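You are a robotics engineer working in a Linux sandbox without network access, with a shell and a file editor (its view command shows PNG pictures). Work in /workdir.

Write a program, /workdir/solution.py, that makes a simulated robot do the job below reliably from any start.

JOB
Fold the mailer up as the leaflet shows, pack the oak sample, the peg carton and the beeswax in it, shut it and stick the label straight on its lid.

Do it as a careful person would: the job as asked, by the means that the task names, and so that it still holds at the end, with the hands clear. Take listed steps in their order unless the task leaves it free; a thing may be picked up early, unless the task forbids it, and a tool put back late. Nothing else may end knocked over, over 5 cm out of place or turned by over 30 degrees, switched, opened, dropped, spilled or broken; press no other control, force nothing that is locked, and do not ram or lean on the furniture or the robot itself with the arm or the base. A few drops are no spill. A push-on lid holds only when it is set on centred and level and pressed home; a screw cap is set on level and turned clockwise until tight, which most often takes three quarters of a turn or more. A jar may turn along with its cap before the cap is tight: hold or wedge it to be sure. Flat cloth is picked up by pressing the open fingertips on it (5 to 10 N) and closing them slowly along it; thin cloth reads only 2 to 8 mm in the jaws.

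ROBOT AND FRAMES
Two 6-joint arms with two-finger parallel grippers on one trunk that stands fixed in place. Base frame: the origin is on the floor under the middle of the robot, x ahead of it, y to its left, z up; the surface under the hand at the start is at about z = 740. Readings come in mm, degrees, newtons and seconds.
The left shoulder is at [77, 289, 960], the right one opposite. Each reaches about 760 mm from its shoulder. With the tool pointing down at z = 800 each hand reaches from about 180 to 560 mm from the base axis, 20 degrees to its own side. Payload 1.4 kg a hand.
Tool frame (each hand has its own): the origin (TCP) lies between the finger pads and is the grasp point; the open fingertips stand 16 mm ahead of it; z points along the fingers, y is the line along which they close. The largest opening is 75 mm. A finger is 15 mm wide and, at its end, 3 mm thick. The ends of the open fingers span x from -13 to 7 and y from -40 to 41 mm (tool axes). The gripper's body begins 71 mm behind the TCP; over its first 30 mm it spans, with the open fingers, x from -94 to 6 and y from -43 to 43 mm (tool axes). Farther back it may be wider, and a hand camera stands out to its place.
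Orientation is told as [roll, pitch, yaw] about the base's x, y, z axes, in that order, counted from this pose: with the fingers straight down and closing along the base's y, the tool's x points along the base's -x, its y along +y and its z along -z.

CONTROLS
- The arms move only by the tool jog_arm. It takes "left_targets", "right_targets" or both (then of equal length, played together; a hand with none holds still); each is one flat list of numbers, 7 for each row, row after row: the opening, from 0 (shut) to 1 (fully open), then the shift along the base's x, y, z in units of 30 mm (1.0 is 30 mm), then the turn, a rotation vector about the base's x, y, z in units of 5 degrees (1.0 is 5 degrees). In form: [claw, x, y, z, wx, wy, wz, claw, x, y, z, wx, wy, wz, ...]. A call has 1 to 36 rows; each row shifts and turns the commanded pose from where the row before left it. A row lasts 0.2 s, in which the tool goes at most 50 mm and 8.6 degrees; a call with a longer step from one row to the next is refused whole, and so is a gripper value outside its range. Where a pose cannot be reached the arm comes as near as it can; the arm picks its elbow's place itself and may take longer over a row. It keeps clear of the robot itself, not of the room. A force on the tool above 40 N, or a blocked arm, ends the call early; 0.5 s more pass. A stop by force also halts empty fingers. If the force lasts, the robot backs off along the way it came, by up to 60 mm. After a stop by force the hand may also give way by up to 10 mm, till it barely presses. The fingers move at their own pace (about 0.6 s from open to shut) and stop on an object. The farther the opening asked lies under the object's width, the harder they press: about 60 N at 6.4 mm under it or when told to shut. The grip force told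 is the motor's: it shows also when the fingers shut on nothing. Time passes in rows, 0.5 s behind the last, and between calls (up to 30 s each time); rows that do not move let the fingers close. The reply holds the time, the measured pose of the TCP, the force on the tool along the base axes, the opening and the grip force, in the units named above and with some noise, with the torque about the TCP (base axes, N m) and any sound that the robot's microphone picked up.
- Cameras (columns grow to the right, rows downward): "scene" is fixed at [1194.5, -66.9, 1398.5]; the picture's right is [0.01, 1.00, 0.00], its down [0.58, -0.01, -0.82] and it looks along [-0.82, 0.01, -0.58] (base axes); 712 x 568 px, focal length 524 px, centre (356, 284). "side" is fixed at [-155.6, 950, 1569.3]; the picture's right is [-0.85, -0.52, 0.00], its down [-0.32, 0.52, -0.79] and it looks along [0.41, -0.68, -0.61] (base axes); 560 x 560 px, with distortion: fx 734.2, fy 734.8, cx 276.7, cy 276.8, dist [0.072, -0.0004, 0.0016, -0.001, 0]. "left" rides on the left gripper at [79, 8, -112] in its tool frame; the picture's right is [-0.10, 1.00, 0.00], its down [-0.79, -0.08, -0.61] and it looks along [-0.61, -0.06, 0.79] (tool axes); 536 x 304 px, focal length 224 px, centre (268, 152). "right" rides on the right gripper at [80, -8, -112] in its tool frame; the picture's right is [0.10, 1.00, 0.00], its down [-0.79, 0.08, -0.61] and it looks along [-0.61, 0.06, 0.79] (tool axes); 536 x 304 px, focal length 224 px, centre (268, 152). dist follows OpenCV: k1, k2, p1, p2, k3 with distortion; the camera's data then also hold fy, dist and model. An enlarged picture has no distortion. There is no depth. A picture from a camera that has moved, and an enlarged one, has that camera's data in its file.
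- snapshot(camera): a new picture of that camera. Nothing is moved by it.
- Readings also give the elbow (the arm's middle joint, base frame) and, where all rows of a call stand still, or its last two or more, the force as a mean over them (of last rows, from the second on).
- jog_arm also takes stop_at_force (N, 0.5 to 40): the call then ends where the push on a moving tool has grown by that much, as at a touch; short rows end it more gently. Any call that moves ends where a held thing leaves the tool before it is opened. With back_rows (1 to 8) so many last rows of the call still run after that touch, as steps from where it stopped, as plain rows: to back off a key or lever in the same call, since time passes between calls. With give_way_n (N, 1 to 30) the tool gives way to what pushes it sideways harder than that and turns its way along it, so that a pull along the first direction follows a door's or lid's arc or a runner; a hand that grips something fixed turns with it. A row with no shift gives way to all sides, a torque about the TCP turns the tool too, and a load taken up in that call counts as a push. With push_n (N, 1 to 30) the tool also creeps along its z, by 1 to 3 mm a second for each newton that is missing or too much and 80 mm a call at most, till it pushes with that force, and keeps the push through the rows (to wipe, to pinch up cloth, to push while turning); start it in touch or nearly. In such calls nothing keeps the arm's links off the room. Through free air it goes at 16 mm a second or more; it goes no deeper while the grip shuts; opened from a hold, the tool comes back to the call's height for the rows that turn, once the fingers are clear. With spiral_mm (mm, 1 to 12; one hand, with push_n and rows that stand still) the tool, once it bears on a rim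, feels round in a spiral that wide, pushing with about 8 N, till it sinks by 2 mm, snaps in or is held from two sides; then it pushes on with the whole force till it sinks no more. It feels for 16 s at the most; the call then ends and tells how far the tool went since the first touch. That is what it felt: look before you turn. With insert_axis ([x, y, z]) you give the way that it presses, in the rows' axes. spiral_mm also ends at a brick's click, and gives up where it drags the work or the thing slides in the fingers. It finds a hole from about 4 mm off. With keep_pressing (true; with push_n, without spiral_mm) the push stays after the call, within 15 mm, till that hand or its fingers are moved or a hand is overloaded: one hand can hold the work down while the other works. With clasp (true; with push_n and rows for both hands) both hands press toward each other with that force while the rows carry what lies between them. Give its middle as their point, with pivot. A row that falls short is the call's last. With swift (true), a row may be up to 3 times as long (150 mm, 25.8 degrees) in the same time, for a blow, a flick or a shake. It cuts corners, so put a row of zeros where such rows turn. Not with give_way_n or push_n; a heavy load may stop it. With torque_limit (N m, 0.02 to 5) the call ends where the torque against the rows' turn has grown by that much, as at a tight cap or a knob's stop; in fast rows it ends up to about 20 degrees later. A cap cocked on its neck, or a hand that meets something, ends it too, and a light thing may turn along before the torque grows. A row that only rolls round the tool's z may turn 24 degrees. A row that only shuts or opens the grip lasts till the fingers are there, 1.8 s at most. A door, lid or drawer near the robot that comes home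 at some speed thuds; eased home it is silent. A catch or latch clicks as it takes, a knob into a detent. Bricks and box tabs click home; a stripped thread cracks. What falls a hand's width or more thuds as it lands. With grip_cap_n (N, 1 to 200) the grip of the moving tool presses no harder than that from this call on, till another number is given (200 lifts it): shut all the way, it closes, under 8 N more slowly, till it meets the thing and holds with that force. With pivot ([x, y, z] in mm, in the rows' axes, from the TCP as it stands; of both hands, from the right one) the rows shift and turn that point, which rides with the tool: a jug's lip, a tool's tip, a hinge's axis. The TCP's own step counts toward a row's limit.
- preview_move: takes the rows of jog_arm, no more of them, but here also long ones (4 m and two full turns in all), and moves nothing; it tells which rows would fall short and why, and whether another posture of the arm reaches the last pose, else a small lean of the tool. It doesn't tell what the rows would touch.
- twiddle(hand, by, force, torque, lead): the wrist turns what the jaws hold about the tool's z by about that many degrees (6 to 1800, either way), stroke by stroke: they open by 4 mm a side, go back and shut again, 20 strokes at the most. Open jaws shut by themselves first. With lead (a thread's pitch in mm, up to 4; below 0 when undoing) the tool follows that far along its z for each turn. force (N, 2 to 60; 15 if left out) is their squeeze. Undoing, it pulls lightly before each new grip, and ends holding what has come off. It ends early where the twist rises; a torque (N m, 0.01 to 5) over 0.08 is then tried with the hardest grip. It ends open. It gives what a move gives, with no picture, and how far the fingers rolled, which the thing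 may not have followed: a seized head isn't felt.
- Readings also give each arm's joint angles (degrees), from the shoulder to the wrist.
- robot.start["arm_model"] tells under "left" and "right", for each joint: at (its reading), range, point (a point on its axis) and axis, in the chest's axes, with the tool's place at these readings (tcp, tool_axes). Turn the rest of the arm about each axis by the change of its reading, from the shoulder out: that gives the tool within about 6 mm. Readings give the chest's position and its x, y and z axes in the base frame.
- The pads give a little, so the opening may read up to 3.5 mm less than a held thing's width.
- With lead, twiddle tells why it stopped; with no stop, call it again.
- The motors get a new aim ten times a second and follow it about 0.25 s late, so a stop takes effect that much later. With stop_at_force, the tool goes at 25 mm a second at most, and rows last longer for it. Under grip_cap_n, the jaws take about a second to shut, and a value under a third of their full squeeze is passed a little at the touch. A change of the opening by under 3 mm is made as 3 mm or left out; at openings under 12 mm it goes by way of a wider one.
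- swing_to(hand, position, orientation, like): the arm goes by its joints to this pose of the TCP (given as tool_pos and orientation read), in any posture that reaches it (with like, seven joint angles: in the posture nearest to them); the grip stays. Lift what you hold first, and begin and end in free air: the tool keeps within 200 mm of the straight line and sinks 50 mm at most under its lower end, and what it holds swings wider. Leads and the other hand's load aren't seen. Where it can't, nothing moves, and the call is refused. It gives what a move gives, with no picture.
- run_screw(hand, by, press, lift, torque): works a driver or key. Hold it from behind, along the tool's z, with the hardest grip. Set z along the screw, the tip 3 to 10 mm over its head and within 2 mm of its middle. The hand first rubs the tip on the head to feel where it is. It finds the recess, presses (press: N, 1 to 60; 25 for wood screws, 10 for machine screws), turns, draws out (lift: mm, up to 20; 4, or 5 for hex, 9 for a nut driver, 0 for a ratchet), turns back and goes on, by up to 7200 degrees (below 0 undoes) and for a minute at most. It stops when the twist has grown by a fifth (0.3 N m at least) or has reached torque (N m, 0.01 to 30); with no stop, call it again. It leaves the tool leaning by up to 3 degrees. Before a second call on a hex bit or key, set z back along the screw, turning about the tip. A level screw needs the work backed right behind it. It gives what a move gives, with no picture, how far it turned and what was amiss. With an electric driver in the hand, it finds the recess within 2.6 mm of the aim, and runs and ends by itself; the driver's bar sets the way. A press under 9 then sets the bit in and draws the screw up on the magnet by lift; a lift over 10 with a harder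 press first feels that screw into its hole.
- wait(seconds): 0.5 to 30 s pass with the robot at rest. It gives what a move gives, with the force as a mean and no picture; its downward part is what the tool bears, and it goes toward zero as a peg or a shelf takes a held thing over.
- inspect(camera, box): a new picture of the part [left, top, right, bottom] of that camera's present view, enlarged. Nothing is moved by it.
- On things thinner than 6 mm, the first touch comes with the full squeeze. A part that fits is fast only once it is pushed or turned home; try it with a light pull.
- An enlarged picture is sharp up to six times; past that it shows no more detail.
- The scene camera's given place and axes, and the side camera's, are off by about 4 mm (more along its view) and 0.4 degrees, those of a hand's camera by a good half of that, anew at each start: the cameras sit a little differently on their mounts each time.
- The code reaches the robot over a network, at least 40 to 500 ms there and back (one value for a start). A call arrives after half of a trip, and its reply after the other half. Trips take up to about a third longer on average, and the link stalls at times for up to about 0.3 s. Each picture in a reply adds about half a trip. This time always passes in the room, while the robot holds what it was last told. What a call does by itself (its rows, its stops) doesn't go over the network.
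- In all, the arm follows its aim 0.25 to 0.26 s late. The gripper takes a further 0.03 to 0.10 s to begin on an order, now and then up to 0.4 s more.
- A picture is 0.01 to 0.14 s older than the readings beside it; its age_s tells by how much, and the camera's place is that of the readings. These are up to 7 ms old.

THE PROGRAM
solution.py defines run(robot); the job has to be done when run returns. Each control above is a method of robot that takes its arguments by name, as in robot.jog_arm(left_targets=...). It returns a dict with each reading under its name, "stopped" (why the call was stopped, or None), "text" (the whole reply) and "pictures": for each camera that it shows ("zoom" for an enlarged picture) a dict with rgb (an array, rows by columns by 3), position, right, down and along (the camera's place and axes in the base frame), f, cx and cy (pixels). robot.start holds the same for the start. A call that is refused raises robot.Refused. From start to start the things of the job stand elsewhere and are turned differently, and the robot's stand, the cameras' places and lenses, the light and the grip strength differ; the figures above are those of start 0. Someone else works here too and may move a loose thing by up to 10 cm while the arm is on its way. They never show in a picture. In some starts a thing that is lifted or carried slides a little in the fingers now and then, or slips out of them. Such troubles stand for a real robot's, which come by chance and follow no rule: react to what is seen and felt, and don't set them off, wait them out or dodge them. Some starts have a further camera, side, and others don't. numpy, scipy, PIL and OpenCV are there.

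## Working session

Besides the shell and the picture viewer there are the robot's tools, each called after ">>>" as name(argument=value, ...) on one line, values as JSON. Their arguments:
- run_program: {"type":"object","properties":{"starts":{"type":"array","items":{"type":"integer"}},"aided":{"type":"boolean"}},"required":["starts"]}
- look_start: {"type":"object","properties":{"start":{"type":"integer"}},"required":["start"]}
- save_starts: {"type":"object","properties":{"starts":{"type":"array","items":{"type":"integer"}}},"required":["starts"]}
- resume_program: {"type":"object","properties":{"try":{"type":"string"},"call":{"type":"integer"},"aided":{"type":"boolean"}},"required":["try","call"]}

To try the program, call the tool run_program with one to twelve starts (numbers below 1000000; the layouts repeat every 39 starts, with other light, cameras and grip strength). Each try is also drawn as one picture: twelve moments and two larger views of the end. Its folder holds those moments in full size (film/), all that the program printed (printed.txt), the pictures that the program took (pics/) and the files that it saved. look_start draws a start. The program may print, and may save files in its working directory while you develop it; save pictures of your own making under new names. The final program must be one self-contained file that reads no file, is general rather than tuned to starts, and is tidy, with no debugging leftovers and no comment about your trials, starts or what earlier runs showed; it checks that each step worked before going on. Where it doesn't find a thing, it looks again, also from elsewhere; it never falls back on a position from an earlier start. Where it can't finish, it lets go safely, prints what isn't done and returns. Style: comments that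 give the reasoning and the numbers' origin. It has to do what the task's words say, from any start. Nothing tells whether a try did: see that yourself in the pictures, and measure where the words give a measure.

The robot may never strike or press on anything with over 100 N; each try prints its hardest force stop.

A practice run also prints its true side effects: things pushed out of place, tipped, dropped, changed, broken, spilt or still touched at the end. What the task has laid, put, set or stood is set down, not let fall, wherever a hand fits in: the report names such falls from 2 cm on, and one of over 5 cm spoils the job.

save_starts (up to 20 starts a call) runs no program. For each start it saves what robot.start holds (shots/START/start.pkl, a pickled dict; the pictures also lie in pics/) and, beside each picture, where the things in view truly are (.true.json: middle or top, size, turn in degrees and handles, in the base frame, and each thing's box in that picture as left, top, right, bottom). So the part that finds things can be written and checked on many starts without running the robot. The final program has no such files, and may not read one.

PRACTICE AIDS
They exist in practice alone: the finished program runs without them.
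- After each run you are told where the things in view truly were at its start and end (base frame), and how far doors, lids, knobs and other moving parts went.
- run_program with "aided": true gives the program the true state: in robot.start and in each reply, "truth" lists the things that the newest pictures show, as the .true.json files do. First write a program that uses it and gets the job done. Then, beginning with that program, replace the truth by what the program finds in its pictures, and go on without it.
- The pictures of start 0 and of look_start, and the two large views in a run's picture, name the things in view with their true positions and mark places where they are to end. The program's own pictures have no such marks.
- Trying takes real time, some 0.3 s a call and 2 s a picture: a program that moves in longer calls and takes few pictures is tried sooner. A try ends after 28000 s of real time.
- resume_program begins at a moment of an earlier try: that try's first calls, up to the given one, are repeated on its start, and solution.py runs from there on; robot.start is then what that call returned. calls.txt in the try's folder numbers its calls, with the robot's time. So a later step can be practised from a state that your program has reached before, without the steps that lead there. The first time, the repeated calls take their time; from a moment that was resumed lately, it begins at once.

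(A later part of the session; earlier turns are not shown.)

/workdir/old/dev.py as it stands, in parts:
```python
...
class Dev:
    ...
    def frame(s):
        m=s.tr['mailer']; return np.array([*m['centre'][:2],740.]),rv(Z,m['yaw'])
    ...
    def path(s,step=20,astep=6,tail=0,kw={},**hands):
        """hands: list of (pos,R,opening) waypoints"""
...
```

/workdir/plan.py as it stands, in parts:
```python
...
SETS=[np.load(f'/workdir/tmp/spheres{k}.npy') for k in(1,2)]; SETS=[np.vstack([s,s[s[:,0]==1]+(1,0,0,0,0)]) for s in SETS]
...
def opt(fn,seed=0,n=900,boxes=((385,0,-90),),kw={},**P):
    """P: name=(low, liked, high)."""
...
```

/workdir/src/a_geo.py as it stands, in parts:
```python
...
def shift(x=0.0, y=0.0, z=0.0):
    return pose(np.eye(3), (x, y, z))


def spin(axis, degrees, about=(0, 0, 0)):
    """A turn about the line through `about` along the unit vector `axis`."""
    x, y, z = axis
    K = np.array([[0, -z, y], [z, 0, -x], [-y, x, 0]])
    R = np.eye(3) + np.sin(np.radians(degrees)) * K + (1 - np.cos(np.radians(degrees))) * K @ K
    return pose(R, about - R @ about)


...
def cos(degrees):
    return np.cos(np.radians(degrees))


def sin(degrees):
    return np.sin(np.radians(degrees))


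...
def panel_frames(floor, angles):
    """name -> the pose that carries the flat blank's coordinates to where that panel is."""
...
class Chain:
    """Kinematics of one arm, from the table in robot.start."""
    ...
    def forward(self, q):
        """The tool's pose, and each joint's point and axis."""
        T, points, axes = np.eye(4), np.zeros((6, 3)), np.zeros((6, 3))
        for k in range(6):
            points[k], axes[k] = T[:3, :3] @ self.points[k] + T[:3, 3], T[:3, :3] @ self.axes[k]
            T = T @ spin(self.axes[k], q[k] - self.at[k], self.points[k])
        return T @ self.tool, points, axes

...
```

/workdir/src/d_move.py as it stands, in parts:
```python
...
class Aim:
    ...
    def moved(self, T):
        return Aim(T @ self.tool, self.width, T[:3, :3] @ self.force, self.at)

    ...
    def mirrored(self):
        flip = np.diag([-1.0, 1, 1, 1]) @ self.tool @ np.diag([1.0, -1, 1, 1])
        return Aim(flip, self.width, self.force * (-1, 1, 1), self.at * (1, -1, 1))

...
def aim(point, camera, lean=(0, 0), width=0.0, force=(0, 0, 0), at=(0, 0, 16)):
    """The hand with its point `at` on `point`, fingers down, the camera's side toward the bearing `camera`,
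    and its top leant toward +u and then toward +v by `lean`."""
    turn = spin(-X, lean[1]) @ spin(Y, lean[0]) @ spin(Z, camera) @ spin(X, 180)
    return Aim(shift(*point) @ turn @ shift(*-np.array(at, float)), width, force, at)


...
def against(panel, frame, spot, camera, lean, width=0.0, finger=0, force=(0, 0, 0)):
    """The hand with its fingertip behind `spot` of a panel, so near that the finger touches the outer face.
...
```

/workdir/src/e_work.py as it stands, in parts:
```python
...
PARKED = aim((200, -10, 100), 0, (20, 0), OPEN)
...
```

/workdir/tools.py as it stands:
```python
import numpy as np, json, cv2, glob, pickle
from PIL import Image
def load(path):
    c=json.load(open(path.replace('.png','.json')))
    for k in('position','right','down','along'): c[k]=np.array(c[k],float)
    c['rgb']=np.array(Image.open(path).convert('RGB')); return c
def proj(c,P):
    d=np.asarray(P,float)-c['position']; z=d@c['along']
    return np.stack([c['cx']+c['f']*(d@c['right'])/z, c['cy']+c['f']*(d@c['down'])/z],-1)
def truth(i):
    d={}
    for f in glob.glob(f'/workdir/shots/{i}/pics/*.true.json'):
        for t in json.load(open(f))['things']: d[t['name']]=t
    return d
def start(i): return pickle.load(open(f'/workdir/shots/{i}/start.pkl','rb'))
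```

View /workdir/tmp/m.png

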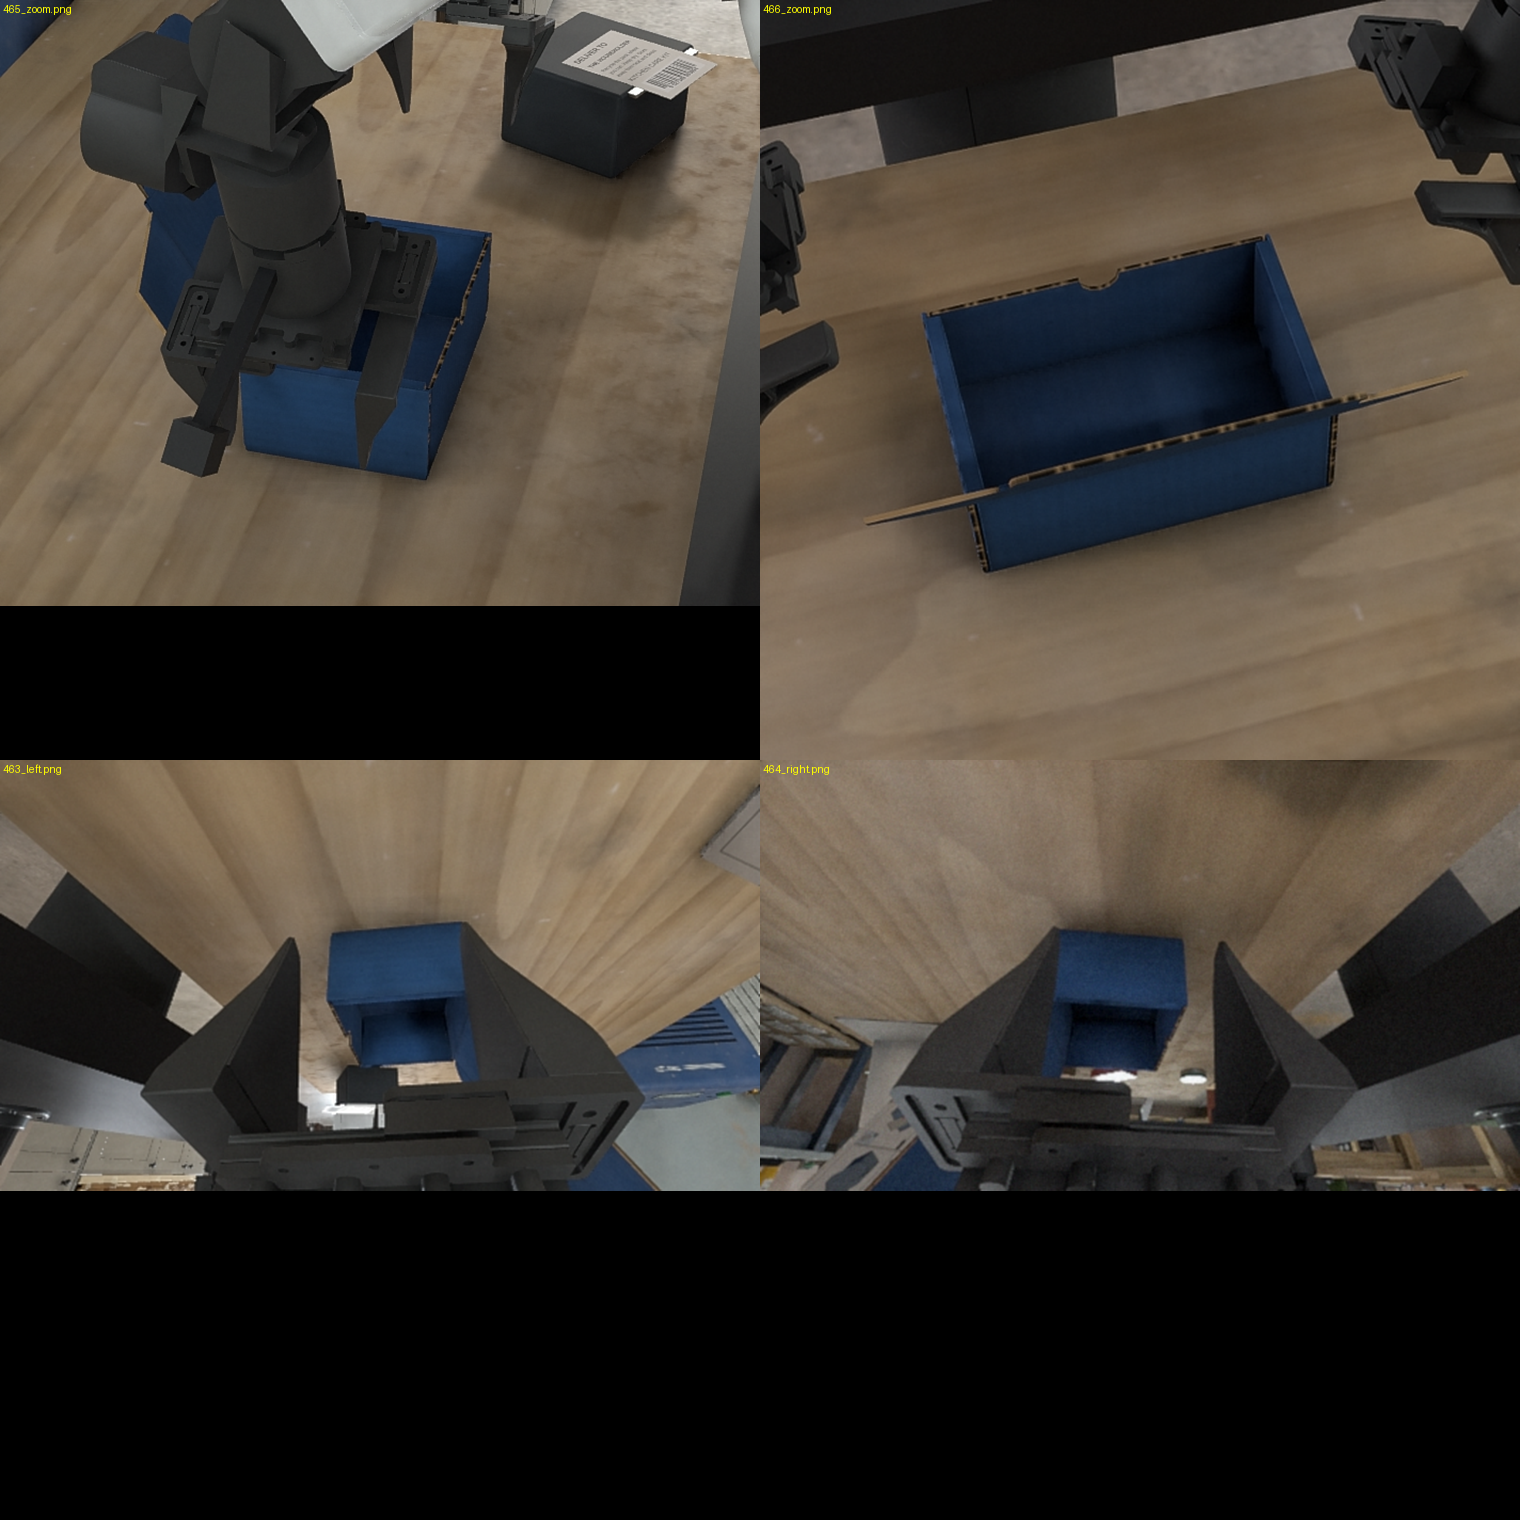

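View /workdir/tmp/m2.png

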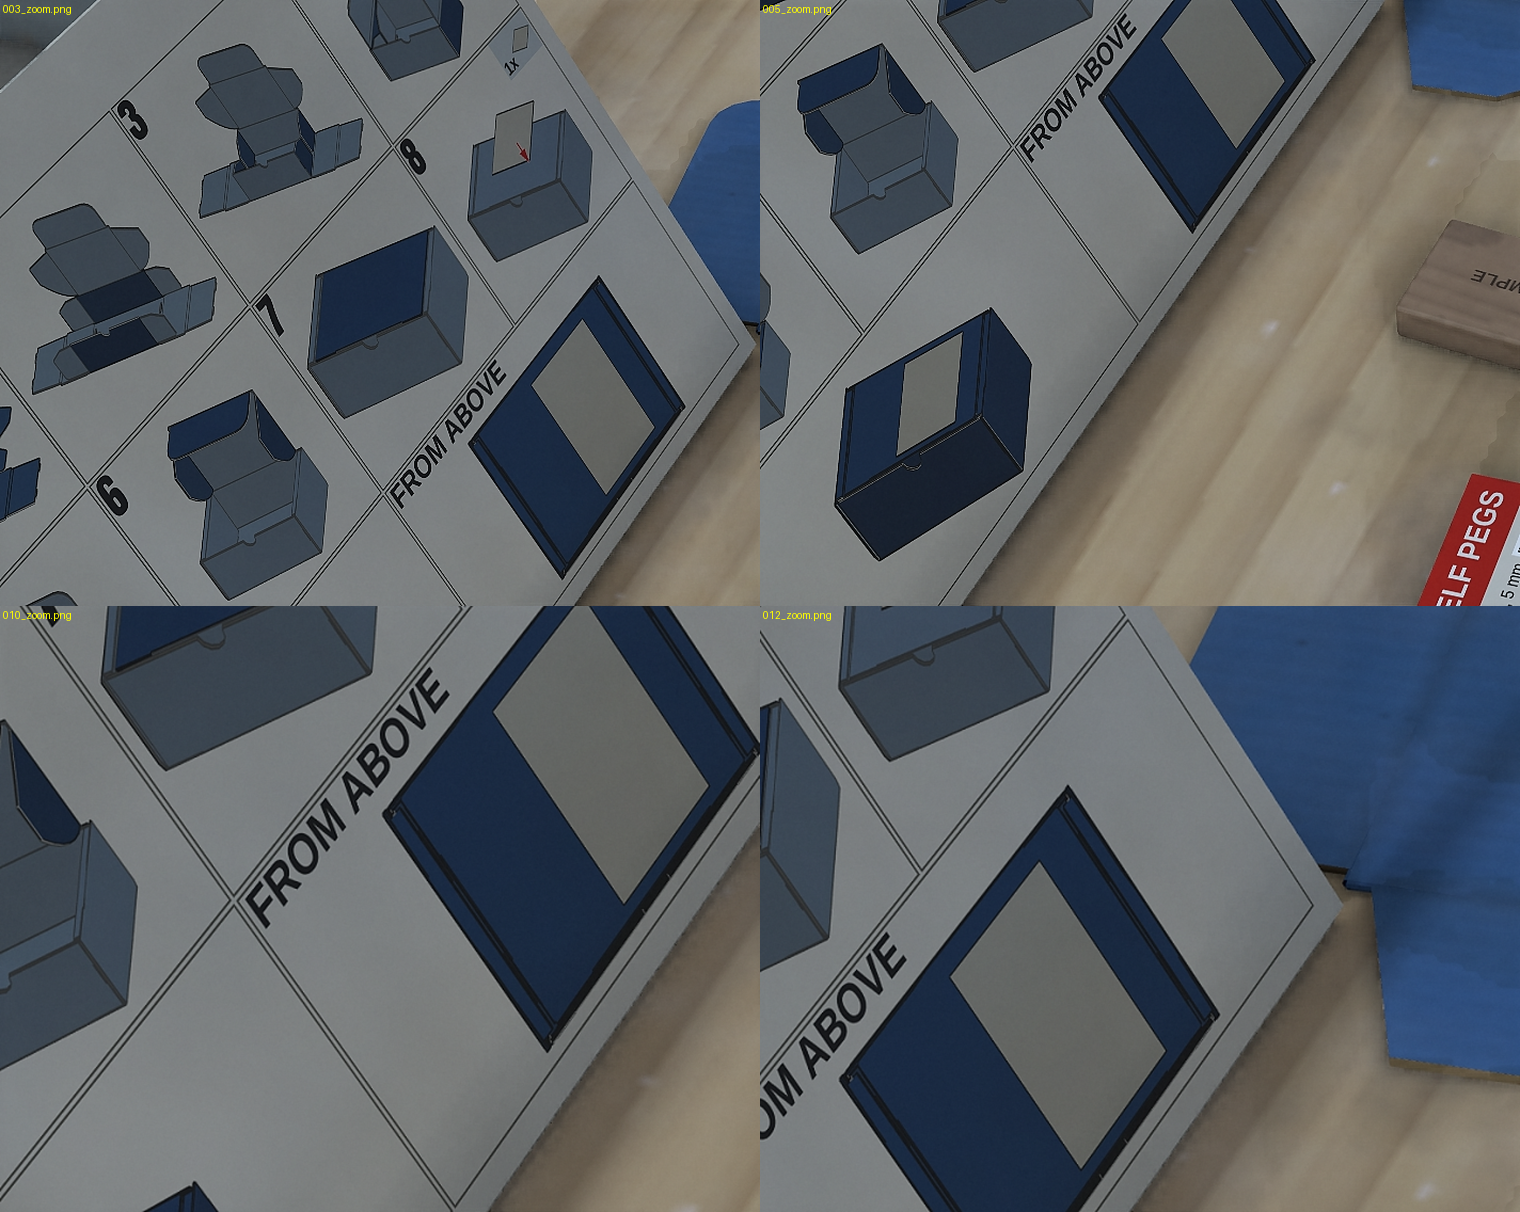

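```bash
cd /workdir && cat > tmp/q.py <<'E'
import sys; sys.path.insert(0,'/workdir')
from plan import *
import pickle
for i in (0,5,17,25,33):
    s=start(i); c=Chain(s,'left'); print(i,s['chest position'],np.round(s['chest axes'],4).tolist()[0],c.points[0], Chain(s,'right').points[0])
c=CH['left']; T,p,a=c.forward(np.array([0,0,90,0,90,0.])); print(T.round(2)); print(p.round(1)); print(a.round(3)); print(c.limits)
print(SETS[0].round(0)); print(SETS[1].round(0))
for n,t in truth(37).items():
    if not n.startswith('mailer ') or 'inside' in n: print(n,t)
E
python3 tmp/q.py; cat body.py | head -40; cat fake.py; cat t18.py
```

```text
0 [-0.0, 0.0, 960.1] [1.0, -0.0004, 0.0] [ 60.12 299.98 919.2 ] [  59.88 -300.02  919.2 ]
5 [0.0, -0.0, 960.0] [1.0, -0.0004, 0.0] [ 60.12 299.98 919.1 ] [  59.88 -300.02  919.1 ]
17 [-0.0, -0.2, 959.9] [1.0, -0.0004, 0.0] [ 60.12 299.78 919.  ] [  59.88 -300.22  919.  ]
25 [0.1, -0.0, 960.1] [1.0, -0.0004, 0.0] [ 60.22 299.98 919.2 ] [  59.98 -300.02  919.2 ]
33 [-0.0, -0.0, 960.0] [1.0, -0.0004, 0.0] [ 60.12 299.98 919.1 ] [  59.88 -300.02  919.1 ]
[[  -0.      0.      1.    565.59]
 [   0.      1.     -0.    299.78]
 [  -1.      0.     -0.   1240.07]
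 [   0.      0.      0.      1.  ]]
[[  60.2  300.   919.2]
 [  80.3  299.9  960.1]
 [  80.3  300.  1224.1]
 [ 325.3  299.8 1284.1]
 [ 399.2  299.8 1323.5]
 [ 434.6  299.8 1284.1]]
[[ 0.  0. -1.]
 [ 0.  1.  0.]
 [ 0.  1. -0.]
 [ 0.  1.  0.]
 [-0. -0.  1.]
 [-1.  0.  0.]]
[[-148.  173.]
 [ -88.  118.]
 [   2.  175.]
 [ -88.   88.]
 [   2.  178.]
 [-118.  118.]]
[[   0. -120.   41. -120.    2.]
 [   0. -110.    5.  -97.    2.]
 [   0. -104.   -0.  -85.    3.]
 [   0. -100.  -23.  -58.    2.]
 [   0.  -98.   25.  -57.    2.]
 [   0.  -95.   45.  -78.    3.]
 [   0.  -95.  -44.  -75.    2.]
 [   0.  -88.  -25.  -97.    3.]
 [   0.  -87.   24. -170.    6.]
 [   0.  -75.   45. -142.    5.]
 [   0.  -73.   38.  -45.    3.]
 [   0.  -63.   44.  -72.    2.]
 [   0.  -56.  -37.  -98.    4.]
 [   0.  -54.   37.  -89.    2.]
 [   0.  -42.    1. -155.   27.]
 [   0.  -34.   31.  -70.    2.]
 [   0.  -34.   22.  -68.    3.]
 [   0.  -18.   10.   22.    3.]
 [   0.  -12.   47.  -76.    4.]
 [   0.  -12.   20.  -13.    2.]
 [   0.  -11.  -62.  -92.    3.]
 [   0.   -9.  -20.   29.    4.]
 [   0.   18.   10.   31.    2.]
 [   0.   42.   -6. -126.    5.]
 [   0.   44.    9.  -84.    5.]
 [   0.   76.   -1. -111.    4.]
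 [   0.   96.    0. -130.    5.]
 [   0.  104.    2. -109.    4.]
 [   1.  -99.   16.  -50.    2.]
 [   1.  -99.  -13. -107.    2.]
 [   1.  -95.   32.  -63.    2.]
 [   1.  -93.    1.  -43.    2.]
 [   1.  -90.   30.  -49.    2.]
 [   1.  -82.   29.  -73.    2.]
 [   1.  -80.  -45. -113.    2.]
 [   1.  -71.   35.  -62.    2.]
 [   1.  -60.   38.  -61.    2.]
 [   1.  -54.   35.  -55.    3.]
 [   1.  -48.   -1.  -33.    2.]
 [   1.  -43.   18.  -20.    3.]
 [   1.  -23.   10.  -56.    2.]
 [   1.  -22.   30.  -68.    3.]
 [   1.    1.   35.  -64.    3.]
 [   1.    4.  -52.  -78.    2.]
 [   1.   12.   28.  -46.    3.]
 [   1.   13.    9.  -43.    3.]
 [   1.   15.    7.   13.    3.]
 [   4. -100.  -20.  -15.    2.]
 [   4. -100.  -21.   13.    2.]
 [   4.  -98.   -9.   24.    3.]
 [   4.  -97.   23.  -24.    4.]
 [   4.  -96.    2.  -19.    4.]
 [   4.  -95.    4.    9.    5.]
 [   4.  -93.   17.   26.    4.]
 [   4.  -90.   35.   13.    2.]
 [   4.  -88.    8.  -43.    7.]
 [   4.  -79.   -5.   40.    4.]
 [   4.  -78.   21.    0.    9.]
 [   4.  -74.  -13.   32.    4.]
 [   4.  -71.   38.  -37.    3.]
 [   4.  -64.   13.  -51.    6.]
 [   4.  -57.   23.  -28.    7.]
 [   4.  -47.  -23.  -25.    4.]
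 [   4.   -9.  -39.   16.    4.]
 [   4.   40.  -29.  -20.    5.]
 [   4.   51.  -15.   -3.   11.]
 [   4.   61.  -25.   50.    6.]
 [   4.   73.  -27.   -1.    4.]
 [   4.   84.   -1.  -46.    2.]
 [   4.   85.   -9.   45.    5.]
 [   4.   87.  -18.  -24.    6.]
 [   4.   90.  -30.   15.    5.]
 [   4.   94.  -13.   22.    5.]
 [   4.   95.    4.  -29.    2.]
 [   4.   97.  -14.    0.    5.]
 [   4.  101.   14.    2.    4.]
 [   4.  102.   14.   24.    3.]
 [   4.  103.    6.   23.    2.]
 [   5. -241.  -16.   23.   59.]
 [   5. -215.   43.   45.   45.]
 [   5. -154.   -0.   33.   39.]
 [   5.  -57.    0.   10.   33.]
 [   5.  -12.    0.    3.   41.]
 [   5.   -9.   -4.  -18.   34.]
 [   5.   -6.  -33.    5.   15.]
 [   5.    6.   42.  -20.    8.]
 [   5.   10.   13.    5.   32.]
 [   5.   12.  -13.  -14.   31.]
 [   5.   22.  -46.   17.    4.]
 [   5.   24.  -25.   33.    4.]
 [   5.   45.  -11.  -27.   12.]
 [   2.  -99.   16.  -50.    2.]
 [   2.  -99.  -13. -107.    2.]
 [   2.  -95.   32.  -63.    2.]
 [   2.  -93.    1.  -43.    2.]
 [   2.  -90.   30.  -49.    2.]
 [   2.  -82.   29.  -73.    2.]
 [   2.  -80.  -45. -113.    2.]
 [   2.  -71.   35.  -62.    2.]
 [   2.  -60.   38.  -61.    2.]
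 [   2.  -54.   35.  -55.    3.]
 [   2.  -48.   -1.  -33.    2.]
 [   2.  -43.   18.  -20.    3.]
 [   2.  -23.   10.  -56.    2.]
 [   2.  -22.   30.  -68.    3.]
 [   2.    1.   35.  -64.    3.]
 [   2.    4.  -52.  -78.    2.]
 [   2.   12.   28.  -46.    3.]
 [   2.   13.    9.  -43.    3.]
 [   2.   15.    7.   13.    3.]]
[[   0. -104.    3.  -80.    3.]
 [   0. -100.   23.  -54.    2.]
 [   0. -100.   18.  -94.    2.]
 [   0.  -99.  -18.  -84.    3.]
 [   0.  -94.  -19.  -49.    2.]
 [   0.  -92.  -45.  -86.    3.]
 [   0.  -92.  -41.  -79.    3.]
 [   0.  -88.   25.  -33.    2.]
 [   0.  -87.   32. -106.    3.]
 [   0.  -80.   56. -103.    2.]
 [   0.  -79.  -49.  -77.    2.]
 [   0.  -76.  -34.  -97.    3.]
 [   0.  -54.   46.  -70.    2.]
 [   0.  -42.  -32. -106.    3.]
 [   0.  -41.    0. -153.   24.]
 [   0.  -39.   43.  -82.    3.]
 [   0.  -38.    0. -101.    4.]
 [   0.   -8.   43.  -87.    4.]
 [   0.   -8.   23.   -3.    2.]
 [   0.    4.  -45.  -79.    3.]
 [   0.   15.  -30.  -71.    4.]
 [   0.   46.    6. -113.    5.]
 [   0.   67.   -7. -116.    5.]
 [   0.   84.   12.  -99.    2.]
 [   0.   93.   -2. -103.    3.]
 [   0.   94.    4. -126.    5.]
 [   0.  109.    5. -113.    2.]
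 [   1.  -98.   -6.  -66.    2.]
 [   1.  -97.   20.  -48.    3.]
 [   1.  -94.   21.  -71.    3.]
 [   1.  -91.    7.  -42.    2.]
 [   1.  -89.   37.  -64.    2.]
 [   1.  -79.    2.  -28.    2.]
 [   1.  -77.   32.  -41.    2.]
 [   1.  -71.   37.  -61.    3.]
 [   1.  -43.    3.    8.    2.]
 [   1.  -42.   11.  -40.    2.]
 [   1.  -30.   11.  -10.    3.]
 [   1.  -24.  -44.  -45.    3.]
 [   1.  -21.   33.  -67.    3.]
 [   1.    1.    6.   12.    3.]
 [   1.   13.   33.  -60.    3.]
 [   1.   20.   27.  -50.    2.]
 [   1.   26.   13.   13.    2.]
 [   3.  -23.   20.  -14.   11.]
 [   4. -100.  -10.    5.    2.]
 [   4.  -98.  -16.   10.    4.]
 [   4.  -96.    1.  -30.    5.]
 [   4.  -94.   26.   17.    3.]
 [   4.  -94.   26.  -39.    2.]
 [   4.  -94.    5.   33.    4.]
 [   4.  -91.   40.  -18.    2.]
 [   4.  -89.   24.  -18.    4.]
 [   4.  -84.   18.    8.    7.]
 [   4.  -80.   -3.  -56.    7.]
 [   4.  -79.   12.   26.    3.]
 [   4.  -78.   32.  -70.    4.]
 [   4.  -71.   28.  -43.    4.]
 [   4.  -61.   25.   13.    2.]
 [   4.  -57.   30.  -20.    4.]
 [   4.  -56.   18.   32.    5.]
 [   4.  -50.   55.  -83.    3.]
 [   4.    4.  -46.   22.    2.]
 [   4.   26.  -43.   -1.    2.]
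 [   4.   42.  -30.   21.    6.]
 [   4.   61.  -27.  -25.    6.]
 [   4.   71.  -38.    2.    2.]
 [   4.   75.    1.  -34.    6.]
 [   4.   85.    4.   36.    9.]
 [   4.   89.  -30.   12.    4.]
 [   4.   91.  -24.   35.    5.]
 [   4.   91.  -21.  -16.    5.]
 [   4.   92.  -23.   60.    2.]
 [   4.   93.   -4.  -27.    4.]
 [   4.   95.   26.    7.    6.]
 [   4.   97.  -29.   -5.    3.]
 [   4.  100.   -5.   -9.    3.]
 [   5. -255.  -13.   20.   60.]
 [   5. -213.   52.   50.   40.]
 [   5. -140.    0.   34.   36.]
 [   5. -118.   -4.   27.   29.]
 [   5.  -48.    1.    9.   35.]
 [   5.  -11.   -1.   -6.   41.]
 [   5.   -8.  -64.    9.    2.]
 [   5.   -2.   -6.  -11.   38.]
 [   5.   -1.    9.    5.   37.]
 [   5.    7.   -8.   23.   24.]
 [   5.   16.   45.  -17.    4.]
 [   5.   20.  -46.   -3.    5.]
 [   2.  -98.   -6.  -66.    2.]
 [   2.  -97.   20.  -48.    3.]
 [   2.  -94.   21.  -71.    3.]
 [   2.  -91.    7.  -42.    2.]
 [   2.  -89.   37.  -64.    2.]
 [   2.  -79.    2.  -28.    2.]
 [   2.  -77.   32.  -41.    2.]
 [   2.  -71.   37.  -61.    3.]
 [   2.  -43.    3.    8.    2.]
 [   2.  -42.   11.  -40.    2.]
 [   2.  -30.   11.  -10.    3.]
 [   2.  -24.  -44.  -45.    3.]
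 [   2.  -21.   33.  -67.    3.]
 [   2.    1.    6.   12.    3.]
 [   2.   13.   33.  -60.    3.]
 [   2.   20.   27.  -50.    2.]
 [   2.   26.   13.   13.    2.]]
mailer {'name': 'mailer', 'centre': [343.0, -45.0, 741.0], 'size': [186.0, 118.0, 3.0], 'yaw': -116.0, 'tilt': 0, 'foot_top_z': [740.0, 743.0], 'box': [0, 6, 155, 126]}
oak sample {'name': 'oak sample', 'centre': [519.0, 358.0, 748.0], 'size': [95.0, 52.0, 16.0], 'yaw': 151.0, 'tilt': 0, 'foot_top_z': [740.0, 756.0], 'box': [325, 125, 382, 168]}
mailer inside {'name': 'mailer inside', 'top': [346.0, -47.0, 743.0], 'size': [142.0, 91.0], 'yaw': -116.0}
peg carton {'name': 'peg carton', 'centre': [386.0, 349.0, 748.0], 'size': [85.0, 50.0, 16.0], 'yaw': -138.0, 'tilt': 0, 'foot_top_z': [740.0, 756.0], 'box': [326, 47, 392, 114]}
beeswax {'name': 'beeswax', 'centre': [224.0, 333.0, 748.0], 'size': [54.0, 54.0, 17.0], 'yaw': -176.0, 'tilt': 0, 'foot_top_z': [740.0, 757.0]}
label {'name': 'label', 'centre': [269.0, -366.0, 815.0], 'size': [76.0, 100.0, 0.0], 'yaw': -113.0, 'tilt': 0, 'foot_top_z': [814.0, 816.0]}
"""Point-cloud model of an arm for offline clearance checks."""
from dv import *
from scipy.spatial import ConvexHull, cKDTree
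def surf(V,step=7):
    V=np.array(V,float); H=ConvexHull(V); out=[]
    for a,b,c in V[H.simplices]:
        n=int(max(np.linalg.norm(b-a),np.linalg.norm(c-a),np.linalg.norm(b-c))/step)+1
        out+=[a+(b-a)*i/n+(c-a)*j/n for i in range(n+1) for j in range(n+1-i)]
    out=np.array(out); _,k=np.unique(np.round(out/step*1.3),axis=0,return_index=True); return np.vstack([out[k],V[H.vertices]])
def box(x,y,z): return [(a,b,c) for a in x for b in y for c in z]
def cyl(a,b,r):
    a,b=np.array(a,float),np.array(b,float); d=unit(b-a); e=unit(np.cross(d,[.3,.5,.81])); f=np.cross(d,e)
    return [p+r*(cos(t)*e+sin(t)*f) for p in(a,b) for t in range(0,360,30)]
FINGER=np.vstack([surf(box((-8.5,7),(0,4),(16.3,))+box((-33,7),(0,),(-10,))+box((-15,7),(8,),(-10,)),3),
  surf(box((-33,7),(0,),(-10,))+box((-15,7),(8,),(-10,))+[(-56,0,-27),(-98,0,-45),(-98,0,-62),(7,0,-62),(7,28,-62),(-60,28,-62),(-98,10,-62)],5)])
PALM=np.vstack([surf(box((-94,6),(-43,43),(-62,-101))),surf(cyl((-44,0,-100),(-44,0,-135),33))])
def CAM(s): return np.vstack([surf(box((64,96),(8*s-16,8*s+16),(-98,-130))),surf(box((-15,70),(8*s-12,8*s+12),(-105,-130)))])
CAMS={'left':CAM(1),'right':CAM(-1)}
def hand_points(tool,width,hand):
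    f=FINGER+width/2*Y
    return dict(finger=apply(tool,np.vstack([f,f*(1,-1,1)])),palm=apply(tool,PALM),cam=apply(tool,CAMS[hand]))
UC=surf(cyl((0,0,0),(0,0,1),1),.25)
def tube(a,b,r):
    d=b-a; L=np.linalg.norm(d); e=unit(np.cross(d,[.3,.5,.81])); f=np.cross(d/L,e); t=np.linspace(0,1,int(L/12)+2)[:,None,None]; an=np.arange(0,360,20.)[None,:,None]
    side=(a+d*t+r*(cos(an)*e+sin(an)*f)).reshape(-1,3); caps=[(p+k*r*(cos(an)*e+sin(an)*f)).reshape(-1,3) for p in(a,b) for k in(.3,.65)]
    return np.vstack([side]+caps)
def arm_points(ch,q,width,hand):
    T,p,a=ch.forward(q); out=hand_points(T,width,hand); c5=apply(T,(-44,0,-164))
    out['wrist']=np.vstack([tube(c5-a[4]*32,c5+a[4]*98,31),tube(p[3]-a[3]*38,p[3]+a[3]*38,32),tube(p[3],c5,30)])
    out['fore']=tube(p[3],p[2]+(np.cross(a[2],p[3]-p[2]))*-0.1,32)
    return out
def gap(A,B):
    best=(1e9,None,None)
    for k,b in B.items():
        t=cKDTree(b)
        for j,a in A.items():
            dd=t.query(a,distance_upper_bound=120)[0].min()
            if dd<best[0]: best=(dd,j,k)
    return best
def bar(A):
"""Dry run: a kinematic stand-in for the robot, to catch errors and joint limits."""
import sys,os
from tools import start,truth
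import plan
g={}; exec(compile(open('/workdir/solution.py').read(),'solution.py','exec'),g); globals().update(g)
class Fake:
    class Refused(Exception): pass
    def __init__(s,i):
        s.start=start(i); s.start['truth']=list(truth(i).values()); s.r=dict(s.start); s.ch={h:Chain(s.start,h) for h in HANDS}
        s.q={h:s.ch[h].at for h in HANDS}; s.t=0
        s.T={h:pose(Rotation.from_euler('xyz',s.r[h+'_orientation'],degrees=True).as_matrix()@np.diag([-1.,1,-1]),s.r[h+'_tool_pos']) for h in HANDS}
    def jog_arm(s,**k):
        txt='clock'; R={h:np.reshape(k[h+'_targets'],(-1,7)) for h in HANDS if h+'_targets' in k}; N=len(next(iter(R.values()))); assert N<=36 and all(len(r)==N for r in R.values())
        worst={}; states=[]
        def note(key,val,info): 
            if val<worst.get(key,(1e9,))[0]: worst[key]=(val,info)
        for i in range(N):
            for h,rows in R.items():
                r=rows[i]; assert 0<=r[0]<=1 and np.linalg.norm(r[1:4])*30<=50 and np.linalg.norm(r[4:])*5<=8.6
                s.T[h]=nudge(np.r_[r[1:4]*30,r[4:]*5],s.T[h][:3,3])@s.T[h]
                s.q[h],m=s.ch[h].solve(s.T[h],s.q[h]); mg=np.abs(s.q[h][:,None]-s.ch[h].limits).min(1)-m
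                if s.q[h][2]<14: mg[2]=min(mg[2],s.q[h][2]-9)
                note(h+' joint',mg.min(),f'j{mg.argmin()+1} {s.q[h].round()}'); s.r[h+'_width']=max(r[0]*75,0)
            states.append(({h:Aim(inverse(Fake.d.world.floor())@s.T[h],s.r[h+'_width']) for h in HANDS},Fake.d.world.angles()))
        for h in R:
            s.r[h+'_tool_pos']=s.T[h][:3,3]; s.r[h+'_orientation']=Rotation.from_matrix(s.T[h][:3,:3]@np.diag([-1.,1,-1])).as_euler('xyz',degrees=True)
            s.r[h+'_joint angles']=np.insert(s.q[h],2,0)
        for key,(v,info) in worst.items():
            if v<{'joint':5,'gap':25,'bar':20,'table':5}[key.split()[-1]]: txt+=f'\nLIMIT {key} {v:.0f} {info}'
        m=plan.margins(states,B=Fake.d.world.floor(),free=22); m={k:v for k,v in m.items() if 'joint' not in k and (k[0] in [h[0] for h in R] or k=='gap') and not (('card' in k or 'table' in k) and (Fake.pushing or v[0]>.6))}
        if plan.report(m,.75)!='clear': txt+='\nLIMIT '+plan.report(m,.75)
        s.t+=N*.2+.8
        if os.environ.get('P'): txt+='\nAT '+' '.join(f'{h[0]}{s.T[h][:3,3].round()}{s.q[h].round()}' for h in HANDS)
        return dict(s.r,text=txt,clock=s.t,stopped=None)
    def wait(s,seconds): s.t+=seconds; return dict(s.r,text='clock',clock=s.t,stopped=None)
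    def snapshot(s,camera): return dict(pictures={camera:s.start['pictures'][camera]})
    def inspect(s,camera,box): return dict(pictures={'zoom':s.start['pictures'][camera]})
_i,_p,_q=Dev.__init__,Rig.push,Worker.press; Fake.pushing=False
def init(s,r): Fake.d=s; _i(s,r)
def push(s,*a,**k): Fake.pushing=True; r=_p(s,*a,**k); Fake.pushing=False; return r
def press(s,*a,**k): Fake.pushing=True; r=_q(s,*a,**k); Fake.pushing=False; return r
Dev.__init__,Rig.push,Worker.press=init,push,press
World.fit=lambda s,*a,**k:(100,100)
World.search=lambda s,*a,**k:None
Arm.learn=lambda s:s.lead.fill(0)
find_mount=g['find_mount']=lambda v,h:(nominal_mount(h),1)
os.makedirs('/workdir/tmp/fake',exist_ok=True); os.chdir('/workdir/tmp/fake')
for i in sys.argv[1:]:
    open('log.txt','w').close(); t=time.time(); run(Fake(int(i))); L=open('log.txt').read().split('\n')
    print('start',i,'cpu',round(time.time()-t,1),([''] + [l for l in L if ' t=' in l])[-1][:30])
    for k,l in enumerate(L):
        if 'LIMIT' in l: print(l[:230].replace('LIMIT ',''),'<',next((m.split(':')[0] for m in L[k:] if ' t=' in m),''))
from plan import *
E4={f'{s} {e} ear':93 for s in('left','right') for e in('front','back')}
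def fn(lu,lv,v,z,ev,top,rl,rv,w):
    st=[]
    for a in (15,35,top):
        an={**E4,'right outer':a,'right front ear':90-lu}
        fe=panel_frames(np.eye(4),an)['right front ear']
        L=aim(apply(fe,(90+z,v,1.5)),-90,(lu,lv),0,at=(0,0,10))
        fr=panel_frames(np.eye(4),an)['right outer']
        R=hooked(fr,(235.3,ev),-X,-90,(np.interp(a,(10,60),(18,rl)),rv),(0,-w/2,16.3),10,0,0,w)
        st.append(({'left':L,'right':R},an))
    return st
for top in (55,68,80):
    opt(fn,n=500,boxes=((392,20,-90),(392,80,-90)),kw=dict(free=25),lu=(-30,-8,0),lv=(-20,0,20),v=(-112,-100,-85),z=(43,43,43),ev=(-20,0,20),top=(top,top,top),rl=(20,27,40),rv=(-15,0,15),w=(26,32,32))
```

```bash
cd /workdir && cat > t20.py <<'E'
from plan import *
BOX={f'{s} {e}':90 for s in('left','right') for e in('front ear','back ear','outer','top','inner')}; BOX.update(front=90,back=90)
def an(lid,lw,rw,tuck): return {**BOX,'lid':lid,'left wing':lw,'right wing':rw,'tuck':tuck}
def fr(a,n): return panel_frames(np.eye(4),a)[n]
def inplane(frame,point,slant,width,at=(0,0,10)):
    return aim((0,0,0),0,(90-slant,0),width,at=at).moved(frame@shift(*point)@spin(X,-90))
B3=((392,15,-90),(392,-30,-90),(392,60,-90))
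if __name__=='__main__':
    def hold(hv,hc,hu,hl): return aim((94,hv,73),hc,(hu,hl),0).mirrored()
    def closing(hv,hc,hu,hl,u,lu,b):
        st=[]
        for lid,t,w in((-25,57,75),(0,65,75),(30,85,75),(58,115,52)):
            a=an(lid,92,92,t); st.append(({'left':hold(hv,hc,hu,hl),'right':against('tuck',fr(a,'tuck'),(u,243+40),0,(lu,-b),w,1).moved(shift(z=1))},a))
        st.append(({'left':hold(hv,hc,hu,hl),'right':aim((u,-50,78),0,(lu,-5),75)},an(90,90,90,90)))
        return st
    x=opt(closing,n=700,boxes=B3,kw=dict(free=25),hv=(-48,-35,0),hc=(-160,-100,-70),hu=(10,20,35),hl=(-25,0,15),u=(0,15,45),lu=(0,10,30),b=(15,22,28))
    H=hold(*[x[k] for k in('hv','hc','hu','hl')])
    def twist(s,g,top):
        return [({'left':H,'right':inplane(fr(an(-33,0,a,0),'right wing'),(81.7+42,128+s,1.5),g,w)},an(-33,0,a,0)) for a,w in((0,34),(30,3),(60,3),(90,3),(top,3))]
    opt(twist,n=400,boxes=B3,kw=dict(free=28),s=(55,68,80),g=(0,30,60),top=(125,125,125))
    def squeeze(s,g):
        st=[]
        for a in(64,90,120,150,178):
            n=1.5+42*sin(a)-1.5*cos(a); A=an(-33,0,a,0); back=-6 if a<140 else -1.5
            st.append(({'left':H,'right':inplane(fr(A,'lid'),(81.7+42*cos(a)+4,128+s,1.5+(n+back)/2),g,n-back+2*(a>170),at=(0,0,16))},A))
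        return st
    opt(squeeze,n=400,boxes=B3,kw=dict(free=60),s=(55,68,80),g=(0,25,40))
    def sfold(u,lu,l0,l1):
        st=[]
        for lid,t in((l0,0),((l0+l1)/2,56),(l1,113)):
            A=an(lid,92,92,t); st.append(({'left':H,'right':inplane(fr(A,'tuck'),(u,243+42,1.5),90-lu,34 if t==0 else 3)},A))
        return st
    opt(sfold,n=400,boxes=B3,kw=dict(free=28),u=(0,20,45),lu=(0,10,40),l0=(0,5,20),l1=(-66,-40,-25))
E
time python3 t20.py
```

```text
cost 0.03 hv=-35 hc=-109 hu=26 hl=0 u=25 lu=18 b=23
   (392, 15, -90) gap 43 (1.2) #4 finger-finger
   (392, -30, -90) gap 43 (1.2) #4 finger-finger
   (392, 60, -90) gap 43 (1.2) #4 finger-finger
cost 6.19 s=55 g=10 top=125
   (392, 15, -90) r card 0 (0.1) #2 finger[-27.   0. -14.] right wing; gap 15 (0.4) #4 w4-w4; r joint 7 (0.8) #0 j5=9
   (392, -30, -90) r joint -15 (-1.9) #0 j4=103; r card 0 (0.1) #2 finger[-27.   0. -14.] right wing; gap 14 (0.4) #4 w4-w4
   (392, 60, -90) r joint -5 (-0.6) #4 j4=93; r card 0 (0.1) #2 finger[-27.   0. -14.] right wing; gap 14 (0.4) #4 fore-w4
cost 1.01 s=55 g=12
   (392, 15, -90) r joint 8 (1.0) #1 j5=10; r card 9 (1.1) #4 finger[-79.   0. -45.] tuck
   (392, -30, -90) r joint -3 (-0.4) #0 j4=91; r card 9 (1.1) #4 finger[-79.   0. -45.] tuck
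   (392, 60, -90) r card 9 (1.1) #4 finger[-79.   0. -45.] tuck; r joint 9 (1.1) #0 j5=11
cost 0.65 u=41 lu=8 l0=12 l1=-41
   (392, 15, -90) r card 2 (0.5) #1 finger[  7.   0. -14.] tuck; gap 43 (1.2) #2 finger-palm
   (392, -30, -90) r card 2 (0.5) #1 finger[  7.   0. -14.] tuck; gap 43 (1.2) #2 finger-palm
   (392, 60, -90) r card 2 (0.5) #1 finger[  7.   0. -14.] tuck; gap 43 (1.2) #2 finger-palm
real	1m2.553s
user	1m1.891s
sys	0m0.092s
```

```bash
cd /workdir && cat > t21.py <<'E'
from t20 import *
import sys
def hold(hv,hc,hu,hl): return aim((94,hv,73),hc,(hu,hl),0).mirrored()
H=hold(-35,-109,26,0)
def twist(s,g,top,lid,d):
    return [({'left':H,'right':inplane(fr(an(lid,0,a,0),'right wing'),(81.7+d,128+s,1.5),g,w)},an(lid,0,a,0)) for a,w in((0,34),(30,5),(60,5),(90,5),(top,5))]
def squeeze(s,g,lid):
    st=[]
    for a in(58,90,120,150,178):
        n=1.5+42*sin(a)-1.5*cos(a); A=an(lid,0,a,0); back=-6 if a<140 else -1.5
        st.append(({'left':H,'right':inplane(fr(A,'lid'),(81.7+42*cos(a)+4,128+s,1.5+(n+back)/2),g,n-back+2*(a>170),at=(0,0,16))},A))
    return st
if sys.argv[1]=='a':
    opt(twist,n=400,boxes=B3,kw=dict(free=45),s=(55,68,80),g=(0,40,80),top=(100,125,125),lid=(-15,0,8),d=(35,42,48))
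    opt(twist,n=400,boxes=B3,kw=dict(free=45),s=(55,68,80),g=(0,40,80),top=(110,110,110),lid=(-15,0,8),d=(35,42,48))
else:
    for l in(-10,5): opt(squeeze,n=300,boxes=B3,kw=dict(free=60),s=(55,68,80),g=(0,25,45),lid=(l,l,l))
E
(python3 t21.py a > tmp/a.txt &  python3 t21.py b > tmp/b.txt; wait); cat tmp/a.txt tmp/b.txt
```

```text
cost 0.14 s=67 g=40 top=123 lid=-15 d=42
   (392, 15, -90) l card 10 (1.0) #0 palm[-94. -43. -62.] left wing; r card 13 (1.3) #4 palm[-94.  34. -62.] tuck
   (392, -30, -90) l card 10 (1.0) #0 palm[-94. -43. -62.] left wing; r card 13 (1.3) #4 palm[-94.  34. -62.] tuck
   (392, 60, -90) l card 10 (1.0) #0 palm[-94. -43. -62.] left wing; r joint 10 (1.2) #4 j4=78; gap 45 (1.3) #4 fore-w4; r card 13 (1.3) #4 palm[-94.  34. -62.] tuck
cost 0.14 s=68 g=40 top=110 lid=-15 d=42
   (392, 15, -90) l card 10 (1.0) #0 palm[-94. -43. -62.] left wing
   (392, -30, -90) l card 10 (1.0) #0 palm[-94. -43. -62.] left wing
   (392, 60, -90) l card 10 (1.0) #0 palm[-94. -43. -62.] left wing
cost 0.90 s=71 g=12 lid=-10
   (392, 15, -90) l card 3 (0.3) #0 palm[-94. -43. -62.] left wing; r card 10 (1.2) #4 finger[-79.   0. -45.] tuck; r joint 10 (1.3) #0 j5=12
   (392, -30, -90) l card 3 (0.3) #0 palm[-94. -43. -62.] left wing; r joint 10 (1.2) #1 j5=12; r card 10 (1.2) #4 finger[-79.   0. -45.] tuck
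   (392, 60, -90) l card 3 (0.3) #0 palm[-94. -43. -62.] left wing; r card 10 (1.2) #4 finger[-79.   0. -45.] tuck
cost 1.73 s=71 g=12 lid=5
   (392, 15, -90) l card -1 (-0.1) #0 palm[-78. -43. -62.] left wing; r card 10 (1.2) #4 finger[-79.   0. -45.] tuck
   (392, -30, -90) l card -1 (-0.1) #0 palm[-78. -43. -62.] left wing; r card 10 (1.2) #4 finger[-79.   0. -45.] tuck; r joint 10 (1.2) #0 j5=12
   (392, 60, -90) l card -1 (-0.1) #0 palm[-78. -43. -62.] left wing; r card 10 (1.2) #4 finger[-79.   0. -45.] tuck
```

```bash
cd /workdir && cat > t22.py <<'E'
from t20 import *
import sys
def hold(hv,hc,hu,hl): return aim((94,hv,73),hc,(hu,hl),0).mirrored()
def all_(hv,hc,hu,hl):
    H=hold(hv,hc,hu,hl); st=[]; u,lu,b=25,18,23
    for lid,t,w in((-25,57,75),(0,65,75),(30,85,75),(58,115,52)):
        a=an(lid,92,92,t); st.append(({'left':H,'right':against('tuck',fr(a,'tuck'),(u,243+40),0,(lu,-b),w,1).moved(shift(z=1))},a))
    st.append(({'left':H,'right':aim((u,-50,78),0,(lu,-5),75)},an(90,90,90,90)))
    st.append(({'left':H,'right':inplane(fr(an(-12,0,118,0),'right wing'),(81.7+42,128+68,1.5),42,5)},an(-12,0,118,0)))
    st.append(({'left':H,'right':PARKED},an(LID,0,0,0)))
    return st
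LID=float(sys.argv[1])
opt(all_,n=500,boxes=B3,kw=dict(free=25),hv=(-48,-35,0),hc=(-165,-100,-70),hu=(10,20,35),hl=(-25,0,15))
E
(python3 t22.py 0 > tmp/a.txt &  python3 t22.py 20 > tmp/b.txt; wait); cat tmp/a.txt tmp/b.txt
```

```text
cost 1.01 hv=-42 hc=-104 hu=27 hl=-10
   (392, 15, -90) r card 1 (0.3) #5 finger[ -4.   0. -14.] right wing; gap 43 (1.2) #4 finger-finger; l card 13 (1.3) #6 palm[-94. -43. -62.] left wing
   (392, -30, -90) r card 1 (0.3) #5 finger[ -4.   0. -14.] right wing; gap 43 (1.2) #4 finger-finger; l card 13 (1.3) #6 palm[-94. -43. -62.] left wing
   (392, 60, -90) r card 1 (0.3) #5 finger[ -4.   0. -14.] right wing; gap 43 (1.2) #4 finger-finger; l card 13 (1.3) #6 palm[-94. -43. -62.] left wing
cost 1.04 hv=-40 hc=-120 hu=24 hl=-20
   (392, 15, -90) r card 1 (0.3) #5 finger[ -4.   0. -14.] right wing; gap 44 (1.2) #4 finger-palm; l card 13 (1.3) #6 palm[-78. -43. -62.] left wing
   (392, -30, -90) r card 1 (0.3) #5 finger[ -4.   0. -14.] right wing; gap 44 (1.2) #4 finger-palm; l card 13 (1.3) #6 palm[-78. -43. -62.] left wing
   (392, 60, -90) r card 1 (0.3) #5 finger[ -4.   0. -14.] right wing; gap 44 (1.2) #4 finger-palm; l card 13 (1.3) #6 palm[-78. -43. -62.] left wing
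```

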